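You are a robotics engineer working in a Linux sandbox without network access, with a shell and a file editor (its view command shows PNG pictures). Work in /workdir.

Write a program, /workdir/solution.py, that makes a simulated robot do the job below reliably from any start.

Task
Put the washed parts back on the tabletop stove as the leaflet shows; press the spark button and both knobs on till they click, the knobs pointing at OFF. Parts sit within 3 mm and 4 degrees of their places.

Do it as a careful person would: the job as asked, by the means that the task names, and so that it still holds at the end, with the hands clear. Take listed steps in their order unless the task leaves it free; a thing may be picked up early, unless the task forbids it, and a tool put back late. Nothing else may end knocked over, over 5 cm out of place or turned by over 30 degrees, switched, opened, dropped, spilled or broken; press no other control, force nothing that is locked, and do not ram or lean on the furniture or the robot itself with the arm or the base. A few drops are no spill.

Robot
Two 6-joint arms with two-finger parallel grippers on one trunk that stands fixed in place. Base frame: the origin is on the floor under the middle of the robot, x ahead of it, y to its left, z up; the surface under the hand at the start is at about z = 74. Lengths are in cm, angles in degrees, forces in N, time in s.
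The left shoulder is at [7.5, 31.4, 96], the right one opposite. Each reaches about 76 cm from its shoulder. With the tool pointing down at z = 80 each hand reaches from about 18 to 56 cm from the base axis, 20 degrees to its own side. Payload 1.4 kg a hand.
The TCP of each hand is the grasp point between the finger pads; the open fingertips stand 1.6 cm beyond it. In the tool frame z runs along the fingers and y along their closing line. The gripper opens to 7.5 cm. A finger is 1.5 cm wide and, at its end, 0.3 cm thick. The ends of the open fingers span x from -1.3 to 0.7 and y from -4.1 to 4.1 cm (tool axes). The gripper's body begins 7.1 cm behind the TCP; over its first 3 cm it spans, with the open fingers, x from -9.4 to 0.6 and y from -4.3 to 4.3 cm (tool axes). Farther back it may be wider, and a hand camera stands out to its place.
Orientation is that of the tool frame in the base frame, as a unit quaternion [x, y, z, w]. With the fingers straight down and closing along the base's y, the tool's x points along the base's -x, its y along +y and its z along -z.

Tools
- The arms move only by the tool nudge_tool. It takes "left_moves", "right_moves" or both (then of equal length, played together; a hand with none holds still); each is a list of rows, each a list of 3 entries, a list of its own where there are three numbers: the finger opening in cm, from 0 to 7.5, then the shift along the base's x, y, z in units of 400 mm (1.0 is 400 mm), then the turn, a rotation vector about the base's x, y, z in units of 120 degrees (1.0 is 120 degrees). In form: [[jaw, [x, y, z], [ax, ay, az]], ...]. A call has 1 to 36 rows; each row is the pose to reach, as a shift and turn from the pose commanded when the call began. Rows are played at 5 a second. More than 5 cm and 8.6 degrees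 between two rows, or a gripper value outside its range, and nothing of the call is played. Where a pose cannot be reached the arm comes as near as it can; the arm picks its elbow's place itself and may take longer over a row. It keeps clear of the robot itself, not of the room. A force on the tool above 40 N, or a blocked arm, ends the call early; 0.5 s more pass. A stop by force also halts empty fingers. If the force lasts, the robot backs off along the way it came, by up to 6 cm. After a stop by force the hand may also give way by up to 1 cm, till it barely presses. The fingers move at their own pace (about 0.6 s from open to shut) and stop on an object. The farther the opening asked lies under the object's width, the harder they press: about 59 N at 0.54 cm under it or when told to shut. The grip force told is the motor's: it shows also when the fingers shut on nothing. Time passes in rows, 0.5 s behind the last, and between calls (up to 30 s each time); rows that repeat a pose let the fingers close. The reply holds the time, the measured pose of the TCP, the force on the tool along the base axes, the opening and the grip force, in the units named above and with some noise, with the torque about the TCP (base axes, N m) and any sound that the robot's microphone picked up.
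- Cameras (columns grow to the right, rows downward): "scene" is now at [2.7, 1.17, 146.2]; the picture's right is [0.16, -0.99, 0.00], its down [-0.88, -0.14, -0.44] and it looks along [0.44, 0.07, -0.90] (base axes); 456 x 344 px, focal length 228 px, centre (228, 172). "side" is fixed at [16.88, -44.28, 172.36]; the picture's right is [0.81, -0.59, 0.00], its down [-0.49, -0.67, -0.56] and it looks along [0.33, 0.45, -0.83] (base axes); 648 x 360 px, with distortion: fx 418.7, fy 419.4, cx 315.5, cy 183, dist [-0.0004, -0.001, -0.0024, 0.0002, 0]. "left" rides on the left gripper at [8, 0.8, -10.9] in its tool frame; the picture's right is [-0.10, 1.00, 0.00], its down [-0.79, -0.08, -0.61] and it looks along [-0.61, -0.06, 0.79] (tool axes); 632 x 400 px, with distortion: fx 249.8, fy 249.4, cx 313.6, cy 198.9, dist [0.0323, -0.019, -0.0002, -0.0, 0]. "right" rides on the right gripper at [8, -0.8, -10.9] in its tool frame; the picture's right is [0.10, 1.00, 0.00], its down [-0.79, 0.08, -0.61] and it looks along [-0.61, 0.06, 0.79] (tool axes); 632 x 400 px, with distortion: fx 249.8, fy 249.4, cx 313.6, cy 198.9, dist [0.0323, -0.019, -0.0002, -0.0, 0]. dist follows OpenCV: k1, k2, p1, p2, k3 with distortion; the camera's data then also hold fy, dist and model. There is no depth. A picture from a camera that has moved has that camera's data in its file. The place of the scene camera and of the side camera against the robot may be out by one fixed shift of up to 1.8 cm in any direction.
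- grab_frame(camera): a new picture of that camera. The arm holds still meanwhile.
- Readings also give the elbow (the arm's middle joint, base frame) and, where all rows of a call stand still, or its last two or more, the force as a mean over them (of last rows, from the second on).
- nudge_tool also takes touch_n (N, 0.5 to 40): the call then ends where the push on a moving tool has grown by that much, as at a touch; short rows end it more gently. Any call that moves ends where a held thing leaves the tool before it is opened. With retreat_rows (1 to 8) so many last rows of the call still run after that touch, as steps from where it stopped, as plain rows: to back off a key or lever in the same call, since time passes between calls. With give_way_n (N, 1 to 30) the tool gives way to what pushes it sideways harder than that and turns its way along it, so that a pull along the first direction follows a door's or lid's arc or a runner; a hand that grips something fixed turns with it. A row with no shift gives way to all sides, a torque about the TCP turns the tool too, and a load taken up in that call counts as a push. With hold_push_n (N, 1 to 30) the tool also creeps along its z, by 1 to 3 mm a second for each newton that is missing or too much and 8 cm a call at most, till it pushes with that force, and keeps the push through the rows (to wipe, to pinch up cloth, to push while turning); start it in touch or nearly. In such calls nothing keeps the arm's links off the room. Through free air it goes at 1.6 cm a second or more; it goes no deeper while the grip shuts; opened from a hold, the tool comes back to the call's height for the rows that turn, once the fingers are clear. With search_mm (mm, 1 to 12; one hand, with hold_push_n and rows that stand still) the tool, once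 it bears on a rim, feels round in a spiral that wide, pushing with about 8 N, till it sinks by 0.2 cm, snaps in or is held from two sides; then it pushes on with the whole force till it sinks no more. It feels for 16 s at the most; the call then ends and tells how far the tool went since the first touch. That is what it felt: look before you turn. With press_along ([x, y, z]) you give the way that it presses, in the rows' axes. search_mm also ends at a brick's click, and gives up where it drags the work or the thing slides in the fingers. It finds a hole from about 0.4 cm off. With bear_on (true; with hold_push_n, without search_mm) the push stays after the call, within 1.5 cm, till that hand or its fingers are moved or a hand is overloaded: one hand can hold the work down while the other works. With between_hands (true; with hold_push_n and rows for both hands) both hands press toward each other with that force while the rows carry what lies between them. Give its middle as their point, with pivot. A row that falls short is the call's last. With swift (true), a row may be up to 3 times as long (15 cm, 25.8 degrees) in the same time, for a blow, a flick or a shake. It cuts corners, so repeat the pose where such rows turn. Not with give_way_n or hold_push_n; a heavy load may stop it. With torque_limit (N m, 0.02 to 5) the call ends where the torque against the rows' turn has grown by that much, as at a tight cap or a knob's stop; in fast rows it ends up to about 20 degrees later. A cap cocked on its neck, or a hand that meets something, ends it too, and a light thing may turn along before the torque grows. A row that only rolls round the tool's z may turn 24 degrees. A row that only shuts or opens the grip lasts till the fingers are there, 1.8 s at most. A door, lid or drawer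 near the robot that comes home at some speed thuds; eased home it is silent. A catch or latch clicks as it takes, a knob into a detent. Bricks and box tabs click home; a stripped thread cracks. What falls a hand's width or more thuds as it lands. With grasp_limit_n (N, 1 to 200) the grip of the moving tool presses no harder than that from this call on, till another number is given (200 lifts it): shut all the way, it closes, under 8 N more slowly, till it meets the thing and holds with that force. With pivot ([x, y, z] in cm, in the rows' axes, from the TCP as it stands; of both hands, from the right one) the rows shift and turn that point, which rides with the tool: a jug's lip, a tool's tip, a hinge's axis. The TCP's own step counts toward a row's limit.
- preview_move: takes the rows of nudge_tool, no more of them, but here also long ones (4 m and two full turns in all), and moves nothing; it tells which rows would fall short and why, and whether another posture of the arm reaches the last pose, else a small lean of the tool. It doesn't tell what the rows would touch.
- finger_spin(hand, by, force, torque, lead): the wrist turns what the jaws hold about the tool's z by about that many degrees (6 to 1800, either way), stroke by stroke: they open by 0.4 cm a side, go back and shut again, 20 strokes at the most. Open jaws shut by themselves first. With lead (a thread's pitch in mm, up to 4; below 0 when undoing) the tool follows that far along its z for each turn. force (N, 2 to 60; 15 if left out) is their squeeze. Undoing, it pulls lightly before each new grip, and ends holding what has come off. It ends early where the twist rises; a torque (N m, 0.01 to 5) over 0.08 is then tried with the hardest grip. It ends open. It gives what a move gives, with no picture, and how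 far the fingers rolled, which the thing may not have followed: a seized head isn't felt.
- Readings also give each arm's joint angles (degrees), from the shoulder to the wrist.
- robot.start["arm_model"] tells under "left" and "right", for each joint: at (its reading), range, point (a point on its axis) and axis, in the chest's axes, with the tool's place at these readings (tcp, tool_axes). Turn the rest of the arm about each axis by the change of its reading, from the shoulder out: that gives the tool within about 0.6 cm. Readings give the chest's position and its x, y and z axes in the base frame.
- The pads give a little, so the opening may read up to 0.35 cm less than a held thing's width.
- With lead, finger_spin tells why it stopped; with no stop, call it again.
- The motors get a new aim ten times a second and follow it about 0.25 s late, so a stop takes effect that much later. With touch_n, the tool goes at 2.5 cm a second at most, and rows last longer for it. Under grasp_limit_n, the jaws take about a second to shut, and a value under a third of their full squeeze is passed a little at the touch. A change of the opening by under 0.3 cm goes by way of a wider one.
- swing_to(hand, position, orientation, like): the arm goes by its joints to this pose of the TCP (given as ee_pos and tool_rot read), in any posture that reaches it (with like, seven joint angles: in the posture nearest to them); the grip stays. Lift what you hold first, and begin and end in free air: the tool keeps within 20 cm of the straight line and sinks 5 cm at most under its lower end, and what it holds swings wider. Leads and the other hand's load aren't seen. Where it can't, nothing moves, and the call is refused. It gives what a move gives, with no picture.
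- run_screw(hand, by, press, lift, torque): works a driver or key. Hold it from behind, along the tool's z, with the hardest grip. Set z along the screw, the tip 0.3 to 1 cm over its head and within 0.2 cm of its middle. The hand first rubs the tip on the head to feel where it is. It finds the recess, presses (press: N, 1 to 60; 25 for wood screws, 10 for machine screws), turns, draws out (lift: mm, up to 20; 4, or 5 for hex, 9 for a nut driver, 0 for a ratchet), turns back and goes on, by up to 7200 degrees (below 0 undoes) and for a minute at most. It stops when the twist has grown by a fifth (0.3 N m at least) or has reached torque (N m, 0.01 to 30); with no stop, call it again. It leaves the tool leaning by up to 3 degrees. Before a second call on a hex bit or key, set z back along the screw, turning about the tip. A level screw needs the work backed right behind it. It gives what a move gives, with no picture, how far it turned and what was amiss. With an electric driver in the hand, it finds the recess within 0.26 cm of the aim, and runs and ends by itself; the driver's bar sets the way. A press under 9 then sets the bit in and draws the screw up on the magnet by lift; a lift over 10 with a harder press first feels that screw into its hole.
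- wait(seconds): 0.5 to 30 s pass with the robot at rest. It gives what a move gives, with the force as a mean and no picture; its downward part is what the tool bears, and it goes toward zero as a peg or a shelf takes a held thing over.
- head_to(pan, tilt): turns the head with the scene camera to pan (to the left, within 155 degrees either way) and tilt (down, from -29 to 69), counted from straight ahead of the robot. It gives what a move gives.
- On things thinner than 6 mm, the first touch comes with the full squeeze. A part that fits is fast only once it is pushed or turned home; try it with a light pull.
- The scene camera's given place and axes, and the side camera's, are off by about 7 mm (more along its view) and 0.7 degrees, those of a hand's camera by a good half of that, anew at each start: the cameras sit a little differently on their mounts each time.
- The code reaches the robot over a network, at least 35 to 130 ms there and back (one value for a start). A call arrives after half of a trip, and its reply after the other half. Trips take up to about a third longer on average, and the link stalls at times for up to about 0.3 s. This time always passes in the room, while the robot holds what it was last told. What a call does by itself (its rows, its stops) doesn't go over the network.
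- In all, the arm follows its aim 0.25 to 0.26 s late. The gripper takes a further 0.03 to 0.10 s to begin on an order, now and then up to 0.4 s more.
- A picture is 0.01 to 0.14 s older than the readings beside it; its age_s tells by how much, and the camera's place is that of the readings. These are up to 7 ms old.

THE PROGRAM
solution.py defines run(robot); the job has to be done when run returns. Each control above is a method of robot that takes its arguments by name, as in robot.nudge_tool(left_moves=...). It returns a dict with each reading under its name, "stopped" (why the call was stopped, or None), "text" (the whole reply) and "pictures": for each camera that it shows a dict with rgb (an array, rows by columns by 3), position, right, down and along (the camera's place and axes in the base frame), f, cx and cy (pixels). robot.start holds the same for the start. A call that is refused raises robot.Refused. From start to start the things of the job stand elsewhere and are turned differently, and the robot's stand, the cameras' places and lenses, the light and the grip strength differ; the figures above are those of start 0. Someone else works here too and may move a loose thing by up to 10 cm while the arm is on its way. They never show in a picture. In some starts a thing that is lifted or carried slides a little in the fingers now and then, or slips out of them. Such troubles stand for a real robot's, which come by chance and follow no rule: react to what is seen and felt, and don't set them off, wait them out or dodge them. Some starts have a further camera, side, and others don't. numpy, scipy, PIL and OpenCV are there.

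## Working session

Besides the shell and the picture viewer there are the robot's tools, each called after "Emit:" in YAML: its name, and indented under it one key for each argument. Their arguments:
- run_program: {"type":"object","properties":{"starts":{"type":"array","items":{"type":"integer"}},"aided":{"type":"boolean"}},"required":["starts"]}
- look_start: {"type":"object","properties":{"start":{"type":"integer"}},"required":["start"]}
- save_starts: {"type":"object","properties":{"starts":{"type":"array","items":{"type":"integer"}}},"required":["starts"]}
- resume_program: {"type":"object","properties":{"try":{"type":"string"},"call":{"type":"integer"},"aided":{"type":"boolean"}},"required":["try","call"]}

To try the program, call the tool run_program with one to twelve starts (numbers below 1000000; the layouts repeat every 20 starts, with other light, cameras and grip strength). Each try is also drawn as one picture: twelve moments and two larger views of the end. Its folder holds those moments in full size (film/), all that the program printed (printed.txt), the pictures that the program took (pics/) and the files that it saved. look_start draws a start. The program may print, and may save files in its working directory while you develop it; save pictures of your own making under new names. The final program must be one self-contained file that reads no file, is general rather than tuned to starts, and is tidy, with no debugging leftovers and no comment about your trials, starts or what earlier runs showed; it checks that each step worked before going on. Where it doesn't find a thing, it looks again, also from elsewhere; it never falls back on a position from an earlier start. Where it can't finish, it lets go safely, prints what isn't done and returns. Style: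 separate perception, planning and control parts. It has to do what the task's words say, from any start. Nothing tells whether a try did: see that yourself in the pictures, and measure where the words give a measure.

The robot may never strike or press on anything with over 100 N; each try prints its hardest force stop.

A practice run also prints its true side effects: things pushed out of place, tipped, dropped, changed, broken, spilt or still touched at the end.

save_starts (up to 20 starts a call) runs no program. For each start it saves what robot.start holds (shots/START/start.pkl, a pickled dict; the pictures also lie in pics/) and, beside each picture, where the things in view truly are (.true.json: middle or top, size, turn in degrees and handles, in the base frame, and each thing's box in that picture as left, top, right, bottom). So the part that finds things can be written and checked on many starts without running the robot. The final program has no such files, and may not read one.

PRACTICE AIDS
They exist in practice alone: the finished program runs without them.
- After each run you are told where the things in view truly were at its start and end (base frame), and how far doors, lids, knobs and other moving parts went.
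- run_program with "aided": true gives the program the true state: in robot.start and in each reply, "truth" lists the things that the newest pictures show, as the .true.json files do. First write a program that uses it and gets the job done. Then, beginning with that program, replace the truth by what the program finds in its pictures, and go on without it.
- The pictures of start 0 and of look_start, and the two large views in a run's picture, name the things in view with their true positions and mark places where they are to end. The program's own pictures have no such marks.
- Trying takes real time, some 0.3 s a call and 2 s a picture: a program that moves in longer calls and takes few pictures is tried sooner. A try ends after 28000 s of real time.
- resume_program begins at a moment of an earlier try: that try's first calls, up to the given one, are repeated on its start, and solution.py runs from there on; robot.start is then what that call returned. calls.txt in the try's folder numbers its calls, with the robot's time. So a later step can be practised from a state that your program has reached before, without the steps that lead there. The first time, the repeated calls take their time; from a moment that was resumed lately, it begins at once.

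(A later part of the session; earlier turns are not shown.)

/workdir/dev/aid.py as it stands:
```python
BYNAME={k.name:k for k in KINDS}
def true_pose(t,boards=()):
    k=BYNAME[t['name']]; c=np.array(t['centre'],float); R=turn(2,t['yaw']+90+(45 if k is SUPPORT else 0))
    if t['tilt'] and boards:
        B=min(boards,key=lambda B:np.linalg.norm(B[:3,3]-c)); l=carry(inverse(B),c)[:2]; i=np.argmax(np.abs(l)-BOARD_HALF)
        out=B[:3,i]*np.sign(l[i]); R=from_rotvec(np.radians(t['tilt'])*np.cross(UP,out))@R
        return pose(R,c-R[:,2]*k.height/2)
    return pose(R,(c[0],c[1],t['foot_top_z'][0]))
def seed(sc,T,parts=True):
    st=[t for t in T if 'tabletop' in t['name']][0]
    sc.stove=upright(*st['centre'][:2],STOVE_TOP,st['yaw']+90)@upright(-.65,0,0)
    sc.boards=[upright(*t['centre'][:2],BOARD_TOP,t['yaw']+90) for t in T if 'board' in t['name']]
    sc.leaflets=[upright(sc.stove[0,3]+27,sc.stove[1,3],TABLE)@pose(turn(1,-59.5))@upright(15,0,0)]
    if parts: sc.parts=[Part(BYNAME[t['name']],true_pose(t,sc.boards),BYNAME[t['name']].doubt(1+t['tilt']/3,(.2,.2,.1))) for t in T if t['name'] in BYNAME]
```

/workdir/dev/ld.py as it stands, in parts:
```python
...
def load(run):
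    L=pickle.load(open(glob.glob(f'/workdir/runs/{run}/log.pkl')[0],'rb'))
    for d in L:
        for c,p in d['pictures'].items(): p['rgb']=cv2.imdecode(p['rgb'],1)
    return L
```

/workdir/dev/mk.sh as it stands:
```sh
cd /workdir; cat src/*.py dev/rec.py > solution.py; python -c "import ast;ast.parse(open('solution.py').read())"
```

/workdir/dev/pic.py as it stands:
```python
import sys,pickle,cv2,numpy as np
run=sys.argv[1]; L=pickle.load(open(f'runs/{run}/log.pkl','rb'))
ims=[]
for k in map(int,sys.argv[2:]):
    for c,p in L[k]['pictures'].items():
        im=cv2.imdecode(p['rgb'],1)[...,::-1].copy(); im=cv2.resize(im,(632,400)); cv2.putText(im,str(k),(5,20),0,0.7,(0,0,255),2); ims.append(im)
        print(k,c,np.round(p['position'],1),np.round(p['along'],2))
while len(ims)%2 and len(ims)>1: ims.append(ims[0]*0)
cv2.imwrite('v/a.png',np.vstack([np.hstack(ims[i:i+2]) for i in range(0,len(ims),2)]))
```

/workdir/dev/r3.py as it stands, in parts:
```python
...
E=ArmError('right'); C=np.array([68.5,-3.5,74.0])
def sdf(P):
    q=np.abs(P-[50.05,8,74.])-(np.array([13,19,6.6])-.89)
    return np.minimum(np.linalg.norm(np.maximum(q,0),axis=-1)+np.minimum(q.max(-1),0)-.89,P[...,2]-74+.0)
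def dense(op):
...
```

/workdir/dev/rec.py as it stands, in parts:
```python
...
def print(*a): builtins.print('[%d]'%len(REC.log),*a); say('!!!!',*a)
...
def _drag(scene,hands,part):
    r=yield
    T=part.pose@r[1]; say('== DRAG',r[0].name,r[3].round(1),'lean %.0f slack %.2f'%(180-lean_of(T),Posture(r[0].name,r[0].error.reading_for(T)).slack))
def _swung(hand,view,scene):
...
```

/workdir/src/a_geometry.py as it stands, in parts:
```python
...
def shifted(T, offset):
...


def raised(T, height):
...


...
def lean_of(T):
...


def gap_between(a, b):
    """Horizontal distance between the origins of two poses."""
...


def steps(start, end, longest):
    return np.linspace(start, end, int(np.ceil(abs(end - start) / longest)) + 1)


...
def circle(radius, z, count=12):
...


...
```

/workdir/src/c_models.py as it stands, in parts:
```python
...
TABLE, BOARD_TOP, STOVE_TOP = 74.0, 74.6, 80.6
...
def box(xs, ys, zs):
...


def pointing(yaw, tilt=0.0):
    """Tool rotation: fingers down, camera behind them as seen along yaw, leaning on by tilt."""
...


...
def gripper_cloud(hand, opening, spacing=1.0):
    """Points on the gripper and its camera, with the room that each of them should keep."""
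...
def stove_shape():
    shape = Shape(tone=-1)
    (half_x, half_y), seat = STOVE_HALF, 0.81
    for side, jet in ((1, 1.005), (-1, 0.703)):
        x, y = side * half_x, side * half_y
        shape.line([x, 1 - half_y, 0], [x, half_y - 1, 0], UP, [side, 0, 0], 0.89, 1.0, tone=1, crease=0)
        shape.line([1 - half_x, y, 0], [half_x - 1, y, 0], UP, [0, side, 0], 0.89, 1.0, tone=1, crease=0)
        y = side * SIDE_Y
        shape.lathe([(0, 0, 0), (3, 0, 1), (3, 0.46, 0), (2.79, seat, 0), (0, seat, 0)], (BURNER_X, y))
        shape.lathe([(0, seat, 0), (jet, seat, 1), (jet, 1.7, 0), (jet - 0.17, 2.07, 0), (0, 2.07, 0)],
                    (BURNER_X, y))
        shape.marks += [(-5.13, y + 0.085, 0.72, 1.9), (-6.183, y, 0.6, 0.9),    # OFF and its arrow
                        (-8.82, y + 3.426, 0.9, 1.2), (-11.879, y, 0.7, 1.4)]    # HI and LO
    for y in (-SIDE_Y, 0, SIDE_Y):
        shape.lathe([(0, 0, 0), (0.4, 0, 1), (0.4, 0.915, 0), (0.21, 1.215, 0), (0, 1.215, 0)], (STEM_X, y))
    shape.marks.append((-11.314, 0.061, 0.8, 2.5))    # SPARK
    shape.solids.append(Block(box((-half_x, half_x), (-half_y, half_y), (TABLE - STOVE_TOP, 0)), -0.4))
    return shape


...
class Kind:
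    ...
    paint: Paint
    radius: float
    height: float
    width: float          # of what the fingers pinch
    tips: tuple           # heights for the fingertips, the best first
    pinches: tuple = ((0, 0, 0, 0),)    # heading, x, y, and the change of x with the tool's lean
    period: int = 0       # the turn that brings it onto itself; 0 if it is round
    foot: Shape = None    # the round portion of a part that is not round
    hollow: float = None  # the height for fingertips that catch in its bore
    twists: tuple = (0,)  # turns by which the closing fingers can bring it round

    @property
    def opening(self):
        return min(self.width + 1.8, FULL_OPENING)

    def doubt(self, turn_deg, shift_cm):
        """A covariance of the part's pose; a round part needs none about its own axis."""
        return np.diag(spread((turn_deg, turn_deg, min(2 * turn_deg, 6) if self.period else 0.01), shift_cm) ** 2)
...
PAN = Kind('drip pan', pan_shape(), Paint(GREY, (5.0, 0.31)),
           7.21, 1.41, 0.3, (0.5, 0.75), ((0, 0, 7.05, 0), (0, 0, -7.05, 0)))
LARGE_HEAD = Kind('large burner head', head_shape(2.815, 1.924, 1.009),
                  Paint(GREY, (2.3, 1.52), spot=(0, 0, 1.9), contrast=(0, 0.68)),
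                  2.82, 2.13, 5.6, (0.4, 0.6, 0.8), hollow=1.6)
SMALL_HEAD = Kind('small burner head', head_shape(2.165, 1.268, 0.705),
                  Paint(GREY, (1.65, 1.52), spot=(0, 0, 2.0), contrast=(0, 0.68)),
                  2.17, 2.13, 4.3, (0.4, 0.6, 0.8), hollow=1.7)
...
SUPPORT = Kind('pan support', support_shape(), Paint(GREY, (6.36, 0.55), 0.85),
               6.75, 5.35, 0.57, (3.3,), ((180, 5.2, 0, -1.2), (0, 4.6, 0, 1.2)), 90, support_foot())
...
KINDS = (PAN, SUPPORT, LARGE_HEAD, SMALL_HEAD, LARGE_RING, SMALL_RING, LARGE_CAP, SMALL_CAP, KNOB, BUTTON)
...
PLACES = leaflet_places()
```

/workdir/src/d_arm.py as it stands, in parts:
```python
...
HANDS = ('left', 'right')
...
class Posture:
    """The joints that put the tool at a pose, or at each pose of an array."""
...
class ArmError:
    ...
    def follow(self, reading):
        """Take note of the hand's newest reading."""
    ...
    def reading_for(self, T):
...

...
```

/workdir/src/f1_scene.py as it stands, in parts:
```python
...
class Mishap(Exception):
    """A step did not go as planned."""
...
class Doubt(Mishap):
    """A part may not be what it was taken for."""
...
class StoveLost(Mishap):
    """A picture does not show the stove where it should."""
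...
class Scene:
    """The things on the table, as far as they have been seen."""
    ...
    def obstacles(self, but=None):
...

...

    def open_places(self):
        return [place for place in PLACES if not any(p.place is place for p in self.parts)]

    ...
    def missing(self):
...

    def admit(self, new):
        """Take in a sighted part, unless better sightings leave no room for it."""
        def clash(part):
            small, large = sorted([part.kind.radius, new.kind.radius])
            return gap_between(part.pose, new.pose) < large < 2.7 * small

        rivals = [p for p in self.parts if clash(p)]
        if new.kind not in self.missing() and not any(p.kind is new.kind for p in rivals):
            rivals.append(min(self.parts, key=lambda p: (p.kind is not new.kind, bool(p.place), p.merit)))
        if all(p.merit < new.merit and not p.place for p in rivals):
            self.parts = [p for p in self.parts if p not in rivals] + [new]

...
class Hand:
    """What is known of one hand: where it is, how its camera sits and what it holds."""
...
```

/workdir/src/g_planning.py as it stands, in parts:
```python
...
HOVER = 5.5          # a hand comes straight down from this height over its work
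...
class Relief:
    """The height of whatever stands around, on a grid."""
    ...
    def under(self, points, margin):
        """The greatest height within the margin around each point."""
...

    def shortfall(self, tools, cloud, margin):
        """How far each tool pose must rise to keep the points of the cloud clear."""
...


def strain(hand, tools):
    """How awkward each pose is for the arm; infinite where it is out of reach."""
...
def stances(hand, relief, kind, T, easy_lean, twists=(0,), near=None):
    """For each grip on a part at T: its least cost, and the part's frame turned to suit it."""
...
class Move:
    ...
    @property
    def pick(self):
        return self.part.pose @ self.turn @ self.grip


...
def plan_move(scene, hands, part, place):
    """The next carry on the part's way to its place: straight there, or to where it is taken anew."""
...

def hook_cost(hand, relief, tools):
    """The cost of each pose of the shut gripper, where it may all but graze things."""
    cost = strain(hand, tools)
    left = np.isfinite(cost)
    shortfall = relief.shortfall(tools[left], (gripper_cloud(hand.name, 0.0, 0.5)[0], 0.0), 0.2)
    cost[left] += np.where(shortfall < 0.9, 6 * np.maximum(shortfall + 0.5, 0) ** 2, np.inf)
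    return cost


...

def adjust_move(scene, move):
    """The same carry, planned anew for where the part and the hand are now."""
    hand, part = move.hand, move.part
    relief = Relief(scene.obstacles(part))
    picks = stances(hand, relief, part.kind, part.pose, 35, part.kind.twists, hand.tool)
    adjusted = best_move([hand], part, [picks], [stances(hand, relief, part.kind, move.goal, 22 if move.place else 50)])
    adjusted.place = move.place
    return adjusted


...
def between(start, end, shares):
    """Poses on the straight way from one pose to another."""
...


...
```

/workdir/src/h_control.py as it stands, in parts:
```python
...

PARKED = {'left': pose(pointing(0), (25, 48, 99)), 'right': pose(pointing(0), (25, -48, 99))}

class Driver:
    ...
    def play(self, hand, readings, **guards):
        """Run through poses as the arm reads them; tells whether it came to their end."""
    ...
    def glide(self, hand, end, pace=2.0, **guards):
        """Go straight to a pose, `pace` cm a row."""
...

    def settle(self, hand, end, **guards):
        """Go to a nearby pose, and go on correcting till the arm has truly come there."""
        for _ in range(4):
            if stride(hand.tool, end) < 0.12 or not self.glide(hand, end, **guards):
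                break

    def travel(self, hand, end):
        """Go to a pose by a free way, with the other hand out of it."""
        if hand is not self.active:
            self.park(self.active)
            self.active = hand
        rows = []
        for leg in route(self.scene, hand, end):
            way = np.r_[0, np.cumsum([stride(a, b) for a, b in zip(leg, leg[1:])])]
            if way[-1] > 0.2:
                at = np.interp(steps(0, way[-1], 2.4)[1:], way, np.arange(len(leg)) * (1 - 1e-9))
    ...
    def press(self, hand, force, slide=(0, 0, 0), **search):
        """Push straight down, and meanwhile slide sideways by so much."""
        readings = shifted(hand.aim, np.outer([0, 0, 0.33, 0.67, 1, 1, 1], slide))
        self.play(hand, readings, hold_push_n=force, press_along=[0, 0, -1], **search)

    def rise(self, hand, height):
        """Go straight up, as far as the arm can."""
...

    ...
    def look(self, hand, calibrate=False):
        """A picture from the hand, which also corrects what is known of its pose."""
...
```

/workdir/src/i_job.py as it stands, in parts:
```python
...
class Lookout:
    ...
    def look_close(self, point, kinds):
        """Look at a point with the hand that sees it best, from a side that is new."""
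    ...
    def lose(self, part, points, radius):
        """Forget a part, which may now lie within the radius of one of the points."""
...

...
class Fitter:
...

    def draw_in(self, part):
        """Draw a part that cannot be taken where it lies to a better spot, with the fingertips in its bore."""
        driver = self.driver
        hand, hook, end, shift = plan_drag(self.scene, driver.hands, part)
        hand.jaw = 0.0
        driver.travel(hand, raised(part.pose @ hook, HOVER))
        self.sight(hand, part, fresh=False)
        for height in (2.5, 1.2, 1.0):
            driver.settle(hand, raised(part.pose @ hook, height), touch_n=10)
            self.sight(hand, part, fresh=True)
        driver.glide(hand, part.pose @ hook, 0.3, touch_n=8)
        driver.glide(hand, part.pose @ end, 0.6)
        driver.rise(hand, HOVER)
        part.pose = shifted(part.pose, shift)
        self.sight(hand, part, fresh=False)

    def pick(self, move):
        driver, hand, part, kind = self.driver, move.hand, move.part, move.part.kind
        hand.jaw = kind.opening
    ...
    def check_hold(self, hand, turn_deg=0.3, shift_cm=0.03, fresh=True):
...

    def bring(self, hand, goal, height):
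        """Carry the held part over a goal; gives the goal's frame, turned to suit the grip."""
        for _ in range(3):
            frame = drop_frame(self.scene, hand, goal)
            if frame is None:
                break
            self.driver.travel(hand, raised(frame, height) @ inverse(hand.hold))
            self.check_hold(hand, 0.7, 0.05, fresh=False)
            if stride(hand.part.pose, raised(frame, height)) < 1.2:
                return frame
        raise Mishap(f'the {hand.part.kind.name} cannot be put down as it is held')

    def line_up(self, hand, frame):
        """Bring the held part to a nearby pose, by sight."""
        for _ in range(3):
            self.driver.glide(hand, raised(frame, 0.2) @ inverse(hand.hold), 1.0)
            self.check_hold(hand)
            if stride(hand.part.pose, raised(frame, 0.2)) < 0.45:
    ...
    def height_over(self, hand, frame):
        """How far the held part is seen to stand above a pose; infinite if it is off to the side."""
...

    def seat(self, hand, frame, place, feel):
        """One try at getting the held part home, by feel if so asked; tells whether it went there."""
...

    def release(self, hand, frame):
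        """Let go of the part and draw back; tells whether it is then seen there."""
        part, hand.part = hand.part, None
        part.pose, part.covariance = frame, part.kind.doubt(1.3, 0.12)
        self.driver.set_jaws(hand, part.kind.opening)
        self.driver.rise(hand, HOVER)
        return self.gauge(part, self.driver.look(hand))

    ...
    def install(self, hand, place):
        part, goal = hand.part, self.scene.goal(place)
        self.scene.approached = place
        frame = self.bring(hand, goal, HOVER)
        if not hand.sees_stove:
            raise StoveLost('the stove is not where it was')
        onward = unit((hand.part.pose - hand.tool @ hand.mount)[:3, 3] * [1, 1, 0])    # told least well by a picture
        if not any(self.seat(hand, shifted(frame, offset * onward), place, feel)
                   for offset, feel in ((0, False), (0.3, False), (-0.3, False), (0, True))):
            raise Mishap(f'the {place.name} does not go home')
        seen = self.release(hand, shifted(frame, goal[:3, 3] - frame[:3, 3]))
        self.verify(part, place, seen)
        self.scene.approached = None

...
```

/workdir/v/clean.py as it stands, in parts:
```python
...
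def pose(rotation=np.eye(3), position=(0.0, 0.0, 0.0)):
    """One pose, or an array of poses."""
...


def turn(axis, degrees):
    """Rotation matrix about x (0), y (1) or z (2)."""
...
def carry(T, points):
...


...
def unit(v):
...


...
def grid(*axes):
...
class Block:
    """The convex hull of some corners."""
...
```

View /workdir/shots/10/pics/000_side.png

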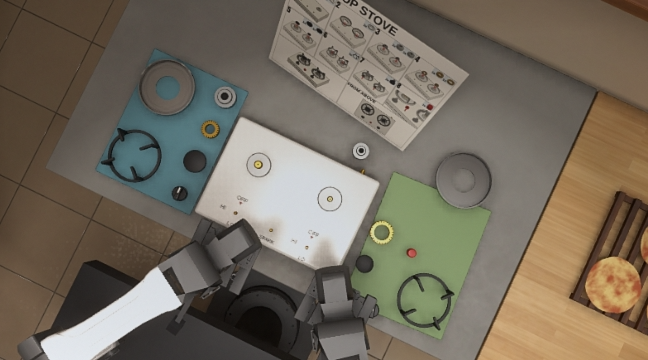

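```bash
cd /workdir && cat dev/r3.py; OMP_NUM_THREADS=1 python dev/r5.py; python dev/pic.py 016_start50 140 143 163 169
```

```text
exec(open('/workdir/dev/ba.py').read()); exec(open('/workdir/dev/aid.py').read())
E=ArmError('right'); C=np.array([68.5,-3.5,74.0])
def sdf(P):
    q=np.abs(P-[50.05,8,74.])-(np.array([13,19,6.6])-.89)
    return np.minimum(np.linalg.norm(np.maximum(q,0),axis=-1)+np.minimum(q.max(-1),0)-.89,P[...,2]-74+.0)
def dense(op):
    lens = pose(turn(1, -37.5), (8.0, -0.8, -10.9))
    camera = Block(carry(lens, box((-1.1, 1.1), (-1.6, 1.6), (-2.2, 0.0)))); stalk = Block(box((0.0, 8.0), (-0.4, 0.4), (-12.4, -11.6)))
    p=np.vstack([s.surface(.5) for s in [*gripper_shape('right',op).solids,camera,stalk]]); return p[(p[:,2]>-14)&(p[:,2]<.5)&((p[:,0]>-1)|(np.abs(p[:,1])>op/2+1))]
for name,op,z,shorts,rolls in (('body',5.3,.8,(0,.7,1.3),range(-15,16,5)),('boss',3.6,1.65,(0,.5),range(-15,16,5)),('bore',0,1.75,(0,),range(-60,61,10)),('top near',0,1.52,(1.7,),range(-60,61,10))):
    cl=dense(op); rows=[]
    for tilt in np.arange(36,60,2):
      for yaw in range(10,70,5):
        for roll in rolls:
          for sh in shorts:
            R=pointing(yaw,tilt)@turn(2,roll); tip=R@[.35,0,1.6]
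            T=pose(R,C+[0,0,z+.25]-tip-turn(2,yaw)@[sh,0,0]); P=Posture('right',E.reading_for(T))
            if P.slack>0.0: rows.append((sdf(carry(T,cl)).min(),P.slack,tilt,yaw,roll,sh))
    print(name)
    for r in sorted(rows,reverse=True)[:5]: print('  ',np.round(r,2))
right [  3.106 -11.591   0.   ] 16.287635564804077
[ 0.5   0.35 58.   55.  ]
[ 0.62  0.56 57.7  53.54]
[ 0.74  0.75 57.43 52.07]
[ 0.81  0.93 57.17 50.58]
[ 0.84  1.09 56.94 49.09]
[ 0.87  1.24 56.73 47.59]
[ 0.9   1.36 56.54 46.09]
[ 0.93  1.48 56.37 44.57]
[ 0.95  1.57 56.22 43.05]
[ 0.96  1.66 56.1  41.53]
[ 0.98  1.72 56.   40.  ]
7.27782813450168 50.0 None
140 right [ 59.  -13.6  81.5] [0.74 0.67 0.07]
143 right [ 45.4  -3.2 106.9] [ 0.05 -0.39 -0.92]
163 right [ 58.6 -13.6  81.8] [ 0.72  0.69 -0.  ]
169 right [ 58.7 -13.7  81. ] [0.74 0.67 0.06]
```

View /workdir/v/a.png

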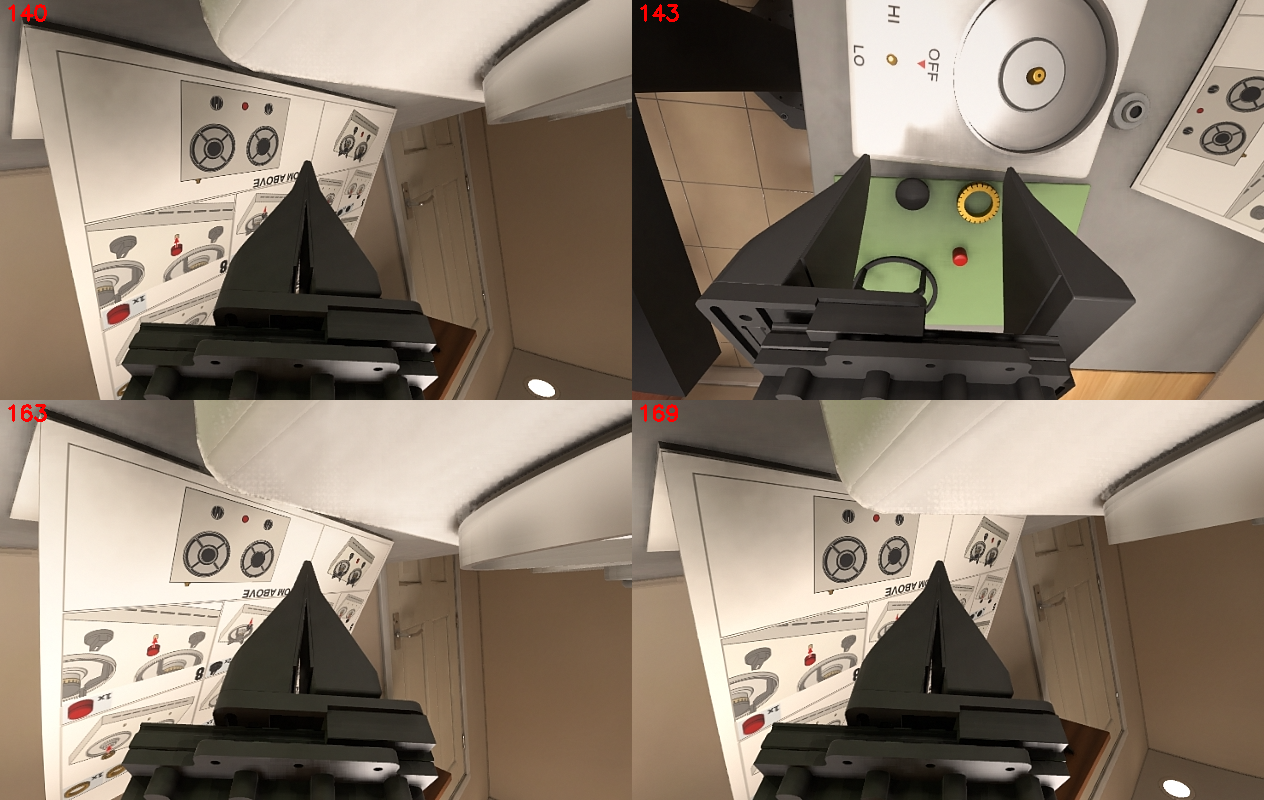

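```bash
cd /workdir && cat > dev/r6.py <<'E'
exec(open('/workdir/dev/r3.py').read().split('for name')[0])
cl=dense(0); A=grid(range(10,80,3),np.arange(36,66,1.5),range(-60,61,10))
R=np.array([pointing(y,t)@turn(2,r) for y,t,r in A])
for sh in (0,.5,1.,1.5):
  T=pose(R,C+[0,0,2.0]-R@[.45,0,1.55]-sh*unit(R[:,:,2]*[1,1,0])); P=Posture('right',E.reading_for(T))
  ok=(P.slack>0)&(P.leeway>2.5); d=np.array([sdf(carry(t,cl)).min() for t in T[ok]]); s=P.slack[ok]
  for need in (.2,.7,1.2,1.7):
    m=np.where(s>need,d,-9); i=m.argmax(); print(sh,need,'clear %.2f'%m[i],A[ok][i],P.joints[ok][i].round(0))
E
OMP_NUM_THREADS=1 python dev/r6.py
```

```text
0 0.2 clear 0.68 [55.  58.5 30. ] [ 14.  85.  29.  14. 124.   6.]
0 0.7 clear 0.51 [49. 54. 20.] [ 16.  82.  34.  15. 116.  -0.]
0 1.2 clear 0.37 [49.  55.5 20. ] [ 16.  80.  39.  11. 117.   0.]
0 1.7 clear 0.08 [46. 57. 20.] [ 16.  76.  47.   3. 115.   3.]
0.5 0.2 clear 0.64 [55. 57. 30.] [ 14.  85.  29.  16. 124.   5.]
0.5 0.7 clear 0.60 [52.  55.5 30. ] [ 15.  82.  33.  15. 120.   7.]
0.5 1.2 clear 0.36 [52.  58.5 30. ] [ 14.  80.  42.   6. 122.   8.]
0.5 1.7 clear 0.19 [52. 60. 30.] [ 14.  79.  45.   3. 122.   9.]
1.0 0.2 clear 0.72 [52.  52.5 30. ] [ 15.  85.  26.  23. 119.   5.]
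1.0 0.7 clear 0.59 [52. 54. 30.] [ 15.  82.  33.  17. 120.   6.]
1.0 1.2 clear 0.39 [55. 60. 40.] [ 13.  82.  39.   7. 126.  16.]
1.0 1.7 clear 0.31 [49.  55.5 30. ] [ 15.  78.  44.   8. 118.   9.]
1.5 0.2 clear 0.70 [55.  55.5 40. ] [ 13.  84.  30.  18. 124.  13.]
1.5 0.7 clear 0.54 [55. 57. 40.] [ 13.  82.  35.  14. 125.  14.]
1.5 1.2 clear 0.38 [55.  58.5 40. ] [ 12.  81.  39.   9. 125.  15.]
1.5 1.7 clear 0.25 [49. 54. 30.] [ 15.  77.  44.  11. 117.   8.]
```

```bash
cd /workdir && mkdir -p dev/old/src_016 && cp src/*.py dev/old/src_016/ && python - <<'E'
import re
def sub(f,a,b,n=1):
    s=open(f).read(); assert s.count(a)>=1,(f,a); assert n!=1 or s.count(a)==1,(f,a,s.count(a)); open(f,'w').write(s.replace(a,b))
# rounded stove
sub('src/c_models.py',"""    shape.solids.append(Block(box((-half_x, half_x), (-half_y, half_y), (TABLE - STOVE_TOP, 0)), -0.4))
""","""    bevelled = [box((dx - half_x, half_x - dx), (dy - half_y, half_y - dy), (TABLE - STOVE_TOP, -dz))
                for dx, dy, dz in 0.52 * (1 - np.eye(3))]
    shape.solids.append(Block(np.vstack(bevelled), -0.4))
""")
sub('src/c_models.py',"""    hollow: float = None  # the height for fingertips that catch in its bore
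""","")
for v in ('1.6','1.7','0.4','0.5'): sub('src/c_models.py',f", hollow={v})",")")
# admit
sub('src/f1_scene.py','''        def clash(part):
            small, large = sorted([part.kind.radius, new.kind.radius])
            return gap_between(part.pose, new.pose) < large < 2.7 * small

        rivals = [p for p in self.parts if clash(p)]
        if new.kind not in self.missing() and not any(p.kind is new.kind for p in rivals):
''','''        def clash(part):
            small, large = sorted([part.kind.radius, new.kind.radius])
            may_bear_it = wanted and part.place and part.kind is not new.kind
            return gap_between(part.pose, new.pose) < large < 2.7 * small and not may_bear_it

        wanted = new.kind in self.missing()
        rivals = [p for p in self.parts if clash(p)]
        if not wanted and not any(p.kind is new.kind for p in rivals):
''')
sub('src/f1_scene.py','''    def open_places(self):
''','''    def entry(self, place):
        """Where a part must go in: a support follows its pan, which has some play."""
        goal = self.goal(place)
        for part in self.parts if place.kind is SUPPORT else ():
            if part.place and part.kind is PAN and gap_between(part.pose, goal) < 1:
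                return shifted(goal, level(part.pose - goal))
        return goal

    def open_places(self):
''')
sub('src/a_geometry.py','''def steps(start''','''def level(difference):
    """The horizontal part of a difference of poses."""
    return difference[:3, 3] * [1, 1, 0]


def steps(start''')
s=open('src/g_planning.py').read()
a=s.index('def hook_cost'); b=s.index('def adjust_move')
s=s[:a]+'''def squeeze_cost(hand, relief, tools):
    """The cost of each pose of the shut gripper, where it may have to pass things closely."""
    cost, points = strain(hand, tools), gripper_cloud(hand.name, 0.0, 0.5)[0]
    for room, price in ((0.0, np.inf), (0.2, 4.0), (0.4, 2.0), (0.6, 1.0), (1.0, 0.5)):
        left = np.isfinite(cost)
        cost[left] += np.where(relief.shortfall(tools[left], (points, room / 2 - 0.1), room) > 0, price, 0)
    return cost


def fingertip_pose(hand, relief, point, near=None):
    """The best tool pose with the shut fingertips at a point."""
    angles = grid(range(-75, 76, 3), range(30, 63, 2), range(-40, 41, 10))
    rotations = np.array([pointing(yaw, tilt) @ turn(2, roll) for yaw, tilt, roll in angles])
    tools = pose(rotations, point - rotations @ (0.45, 0, 1.55))
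    cost = strain(hand, raised(tools, HOVER)) + (angles[:, 2] / 40) ** 2
    if near is not None:
        cost += 8 * np.linalg.norm(rotations - near[:3, :3], axis=(1, 2))
    best = np.argsort(cost + strain(hand, tools))[:2000]
    return tools[best[(cost[best] + squeeze_cost(hand, relief, tools[best])).argmin()]]


def plan_drag(scene, hands, part):
    """How to draw a small part to where it can be taken: the hand, its first and last pose, and the shift."""
    kind, relief = part.kind, Relief(scene.obstacles(part))
    outline, top = carry(part.pose, circle(kind.radius, 0)), carry(part.pose, (0, 0, kind.height - 0.1))
    shifts = [shift for length in range(4, 13) for shift in circle(length, 0, 24) if kind.radius < 3 and (
        relief.under(outline + np.outer(steps(0.2, 1, 0.1), shift)[:, None], 0.2) < part.pose[2, 3] + 0.4).all()]
    plans = [(np.inf,)]
    for hand in hands:
        first = fingertip_pose(hand, relief, top)
        costs = [stances(hand, relief, kind, shifted(part.pose, shift), 35)[0].min() + 0.1 * np.linalg.norm(shift)
                 for shift in shifts if np.isfinite(strain(hand, first))]
        for i in np.argsort(costs)[:5]:
            last = fingertip_pose(hand, relief, top + shifts[i], first)
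            cost = costs[i] + squeeze_cost(hand, relief, between(first, last, steps(0, 1, 0.1))).mean()
            plans.append((cost, hand, first, last, shifts[i]))
    cost, *plan = min(plans, key=lambda plan: plan[0])
    if not np.isfinite(cost):
        raise Doubt(part, f'the {kind.name} is out of reach')
    return plan


'''+s[b:]
open('src/g_planning.py','w').write(s)
s=open('src/i_job.py').read()
a=s.index('    def draw_in'); b=s.index('    def pick(')
s=s[:a]+'''    def draw_in(self, part):
        """Draw a part that cannot be taken where it lies to a better spot, with the fingertips on its top."""
        driver = self.driver
        hand, first, last, shift = plan_drag(self.scene, driver.hands, part)
        hand.jaw = 0.0
        driver.travel(hand, raised(first, HOVER))
        driver.look(hand)
        driver.settle(hand, raised(first, 0.8), touch_n=12)
        driver.glide(hand, raised(first, -0.4), 0.3, touch_n=8)
        driver.glide(hand, raised(last, (hand.aim - hand.error.reading_for(first))[2, 3]), 0.6,
                     hold_push_n=4, press_along=DOWN)
        driver.rise(hand, HOVER)
        hand.balked.append(first)
        way = part.pose[:3, 3] + np.outer([0, 0.5, 1], shift)
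        self.lookout.lose(part, way, 4)
        self.lookout.look_close(way[-1], KINDS)

'''+s[b:]
open('src/i_job.py','w').write(s)
sub('src/i_job.py','''        for _ in range(4):
            if not place.stop < above < np.inf:
                break
            if feel:
                driver.press(hand, 8, search_mm=6)
            else:
                driver.press(hand, 5, 1.3 * (frame - hand.part.pose)[:3, 3] * [1, 1, 0])
            before, above = above, self.height_over(hand, frame)
            if above > before - 0.1 and (feel or gap_between(hand.part.pose, frame) < 0.1):
                break
        if above > place.stop:
            return False
''','''        for _ in range(3):
            if not place.stop < above < np.inf:
                break
            if feel:
                driver.press(hand, 8, search_mm=6)
            else:
                driver.press(hand, 4, np.clip(4 * level(frame - hand.part.pose), -0.6, 0.6))
            before, above = above, self.height_over(hand, frame)
            if above > before - 0.1 and (feel or gap_between(hand.part.pose, frame) < 0.1):
                break
        if above > place.stop:
            driver.rise(hand, 1.2)
            self.check_hold(hand, 1.0, 0.05)
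            return False
''')
sub('src/i_job.py','''        frame = self.bring(hand, goal, HOVER)
        if not hand.sees_stove:
            raise StoveLost('the stove is not where it was')
        onward = unit((hand.part.pose - hand.tool @ hand.mount)[:3, 3] * [1, 1, 0])    # told least well by a picture
        if not any(self.seat(hand, shifted(frame, offset * onward), place, feel)
                   for offset, feel in ((0, False), (0.3, False), (-0.3, False), (0, True))):
            raise Mishap(f'the {place.name} does not go home')
        seen = self.release(hand, shifted(frame, goal[:3, 3] - frame[:3, 3]))
''','''        frame = self.bring(hand, self.scene.entry(place), HOVER)
        if not hand.sees_stove:
            raise StoveLost('the stove is not where it was')
        onward = unit(level(part.pose - hand.tool @ hand.mount))    # told least well by a picture
        if not any(self.seat(hand, shifted(frame, offset * onward), place, feel)
                   for offset, feel in ((0, False), (0, False), (0.3, False), (-0.3, False), (0, True))):
            raise Mishap(f'the {place.name} does not go home')
        if not place.clicks:
            self.centre(hand, goal)
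        seen = self.release(hand, shifted(frame, goal[:3, 3] - frame[:3, 3]))
''')
sub('src/i_job.py','''    def release(self, hand, frame):
''','''    def centre(self, hand, goal):
        """Bring a seated part to the middle of the play that it has."""
        for _ in range(2):
            if gap_between(hand.part.pose, goal) < 0.16:
                break
            self.driver.settle(hand, shifted(hand.tool, level(goal - hand.part.pose)))
            self.check_hold(hand, 0.5, 0.04)

    def release(self, hand, frame):
''')
sub('src/h_control.py','press_along=[0, 0, -1]','press_along=DOWN')
sub('src/h_control.py','''PARKED = {''','''DOWN = [0, 0, -1]
PARKED = {''')
sub('dev/rec.py',"T=part.pose@r[1];","T=r[1];")
E
cat > dev/r5.py <<'E'
exec(open('/workdir/dev/r3.py').read().split('for name')[0])
import json,time
n=10; rng=np.random.default_rng(int(sys.argv[1]))
s=pickle.load(open(f'shots/{n}/start.pkl','rb')); T0=json.load(open(f'shots/{n}/pics/000_scene.true.json'))['things']
for rep in range(4):
    sc=Scene(); seed(sc,T0); hands=[Hand(h,s,s['pictures'][h]) for h in HANDS]
    for h in hands:
        h.error.follow(pose(pointing(0),(25,48 if h.name=='left' else -48,100))); h.error.state[:6]+=rng.normal(size=6)*[1,1,1,3,3,3]; h.error.state[9:12]+=rng.normal(size=3)*.3
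    part=[p for p in sc.parts if p.kind is SMALL_HEAD][0]; part.pose=shifted(part.pose,rng.normal(size=3)*[.2,.2,.1]); h=hands[1]
    for p in sc.parts:
        if p.kind in (PAN,LARGE_HEAD): p.pose=sc.goal([q for q in PLACES if q.kind is p.kind][int(p.pose[1,3]<0 and p.kind is PAN)]); p.place=True
    t=time.time()
    try: hand,a,b,shift=plan_drag(sc,hands,part)
    except Mishap as m: print(m); continue
    print(hand.name,shift,'%.0fs'%(time.time()-t),end=' ')
    for T in between(a,b,[0,.3,.6,1]): print(np.round([sdf(carry(T,dense(0))).min(),Posture('right',h.error.reading_for(T)).slack,180-lean_of(T),np.degrees(np.arctan2(T[1,2],T[0,2]))],1),end='')
    part.pose=shifted(part.pose,shift); m=plan_move(sc,hands,part,PLACES[3]); print('%.1f'%m.cost,180-lean_of(m.pick))
E
export OMP_NUM_THREADS=1; (python dev/r5.py 1 >/tmp/a1 & python dev/r5.py 2 > /tmp/a2; wait); cat /tmp/a1 /tmp/a2
```

```text
right [  3.106 -11.591   0.   ] 47s [ 0.4  1.2 54.  48. ][ 0.7  1.8 54.5 45.2][ 1.5  2.2 55.  42.5][ 1.3  2.5 56.  39. ]7.0 47.5
right [  3.106 -11.591   0.   ] 51s [ 0.4  0.9 56.  51. ][ 0.6  1.5 55.8 47.4][ 1.2  1.9 55.8 43.8][ 1.2  2.2 56.  39. ]7.2 47.5
right [  3.106 -11.591   0.   ] 51s [ 0.3  1.  56.  51. ][ 0.5  1.6 55.8 47.4][ 1.2  2.  55.8 43.8][ 1.2  2.4 56.  39. ]7.2 47.5
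right [  3.106 -11.591   0.   ] 42s [ 0.5  0.9 54.  48. ][ 0.7  1.5 54.5 45.2][ 1.4  1.9 55.  42.5][ 1.2  2.2 56.  39. ]7.2 47.5
right [  3.106 -11.591   0.   ] 44s [ 0.4  1.6 56.  48. ][ 0.7  2.  55.9 45.3][ 1.4  2.2 55.8 42.6][ 1.4  2.3 56.  39. ]7.1 47.5
right [  3.106 -11.591   0.   ] 54s [ 0.4  1.5 56.  48. ][ 0.7  1.9 55.9 45.3][ 1.5  2.1 55.8 42.6][ 1.5  2.2 56.  39. ]7.3 47.5
right [  3.106 -11.591   0.   ] 52s [ 0.4  1.3 56.  48. ][ 0.6  1.7 55.9 45.3][ 1.3  1.9 55.8 42.6][ 1.3  2.  56.  39. ]7.4 47.5
right [  3.106 -11.591   0.   ] 41s [ 0.1  1.8 58.  51. ][ 0.4  2.1 57.3 48.4][ 1.1  2.2 56.6 45.7][ 1.3  2.1 56.  42. ]6.9 47.5
```

```bash
cd /workdir && sh dev/mk.sh && python -c "import ast;ast.parse(open('solution.py').read())" && cat src/*.py > /tmp/s.py && python dev/lint.py /tmp/s.py | head; awk 'length>120' /tmp/s.py
```

```text
unused param at in flanks
unused param thickness in prism
unused param ys in box
unused param zs in box
unused param spacing in gripper_cloud
unused param twists in turns
unused local shorts in grips
unused local x in grips
unused local y in grips
unused local slide in grips
```

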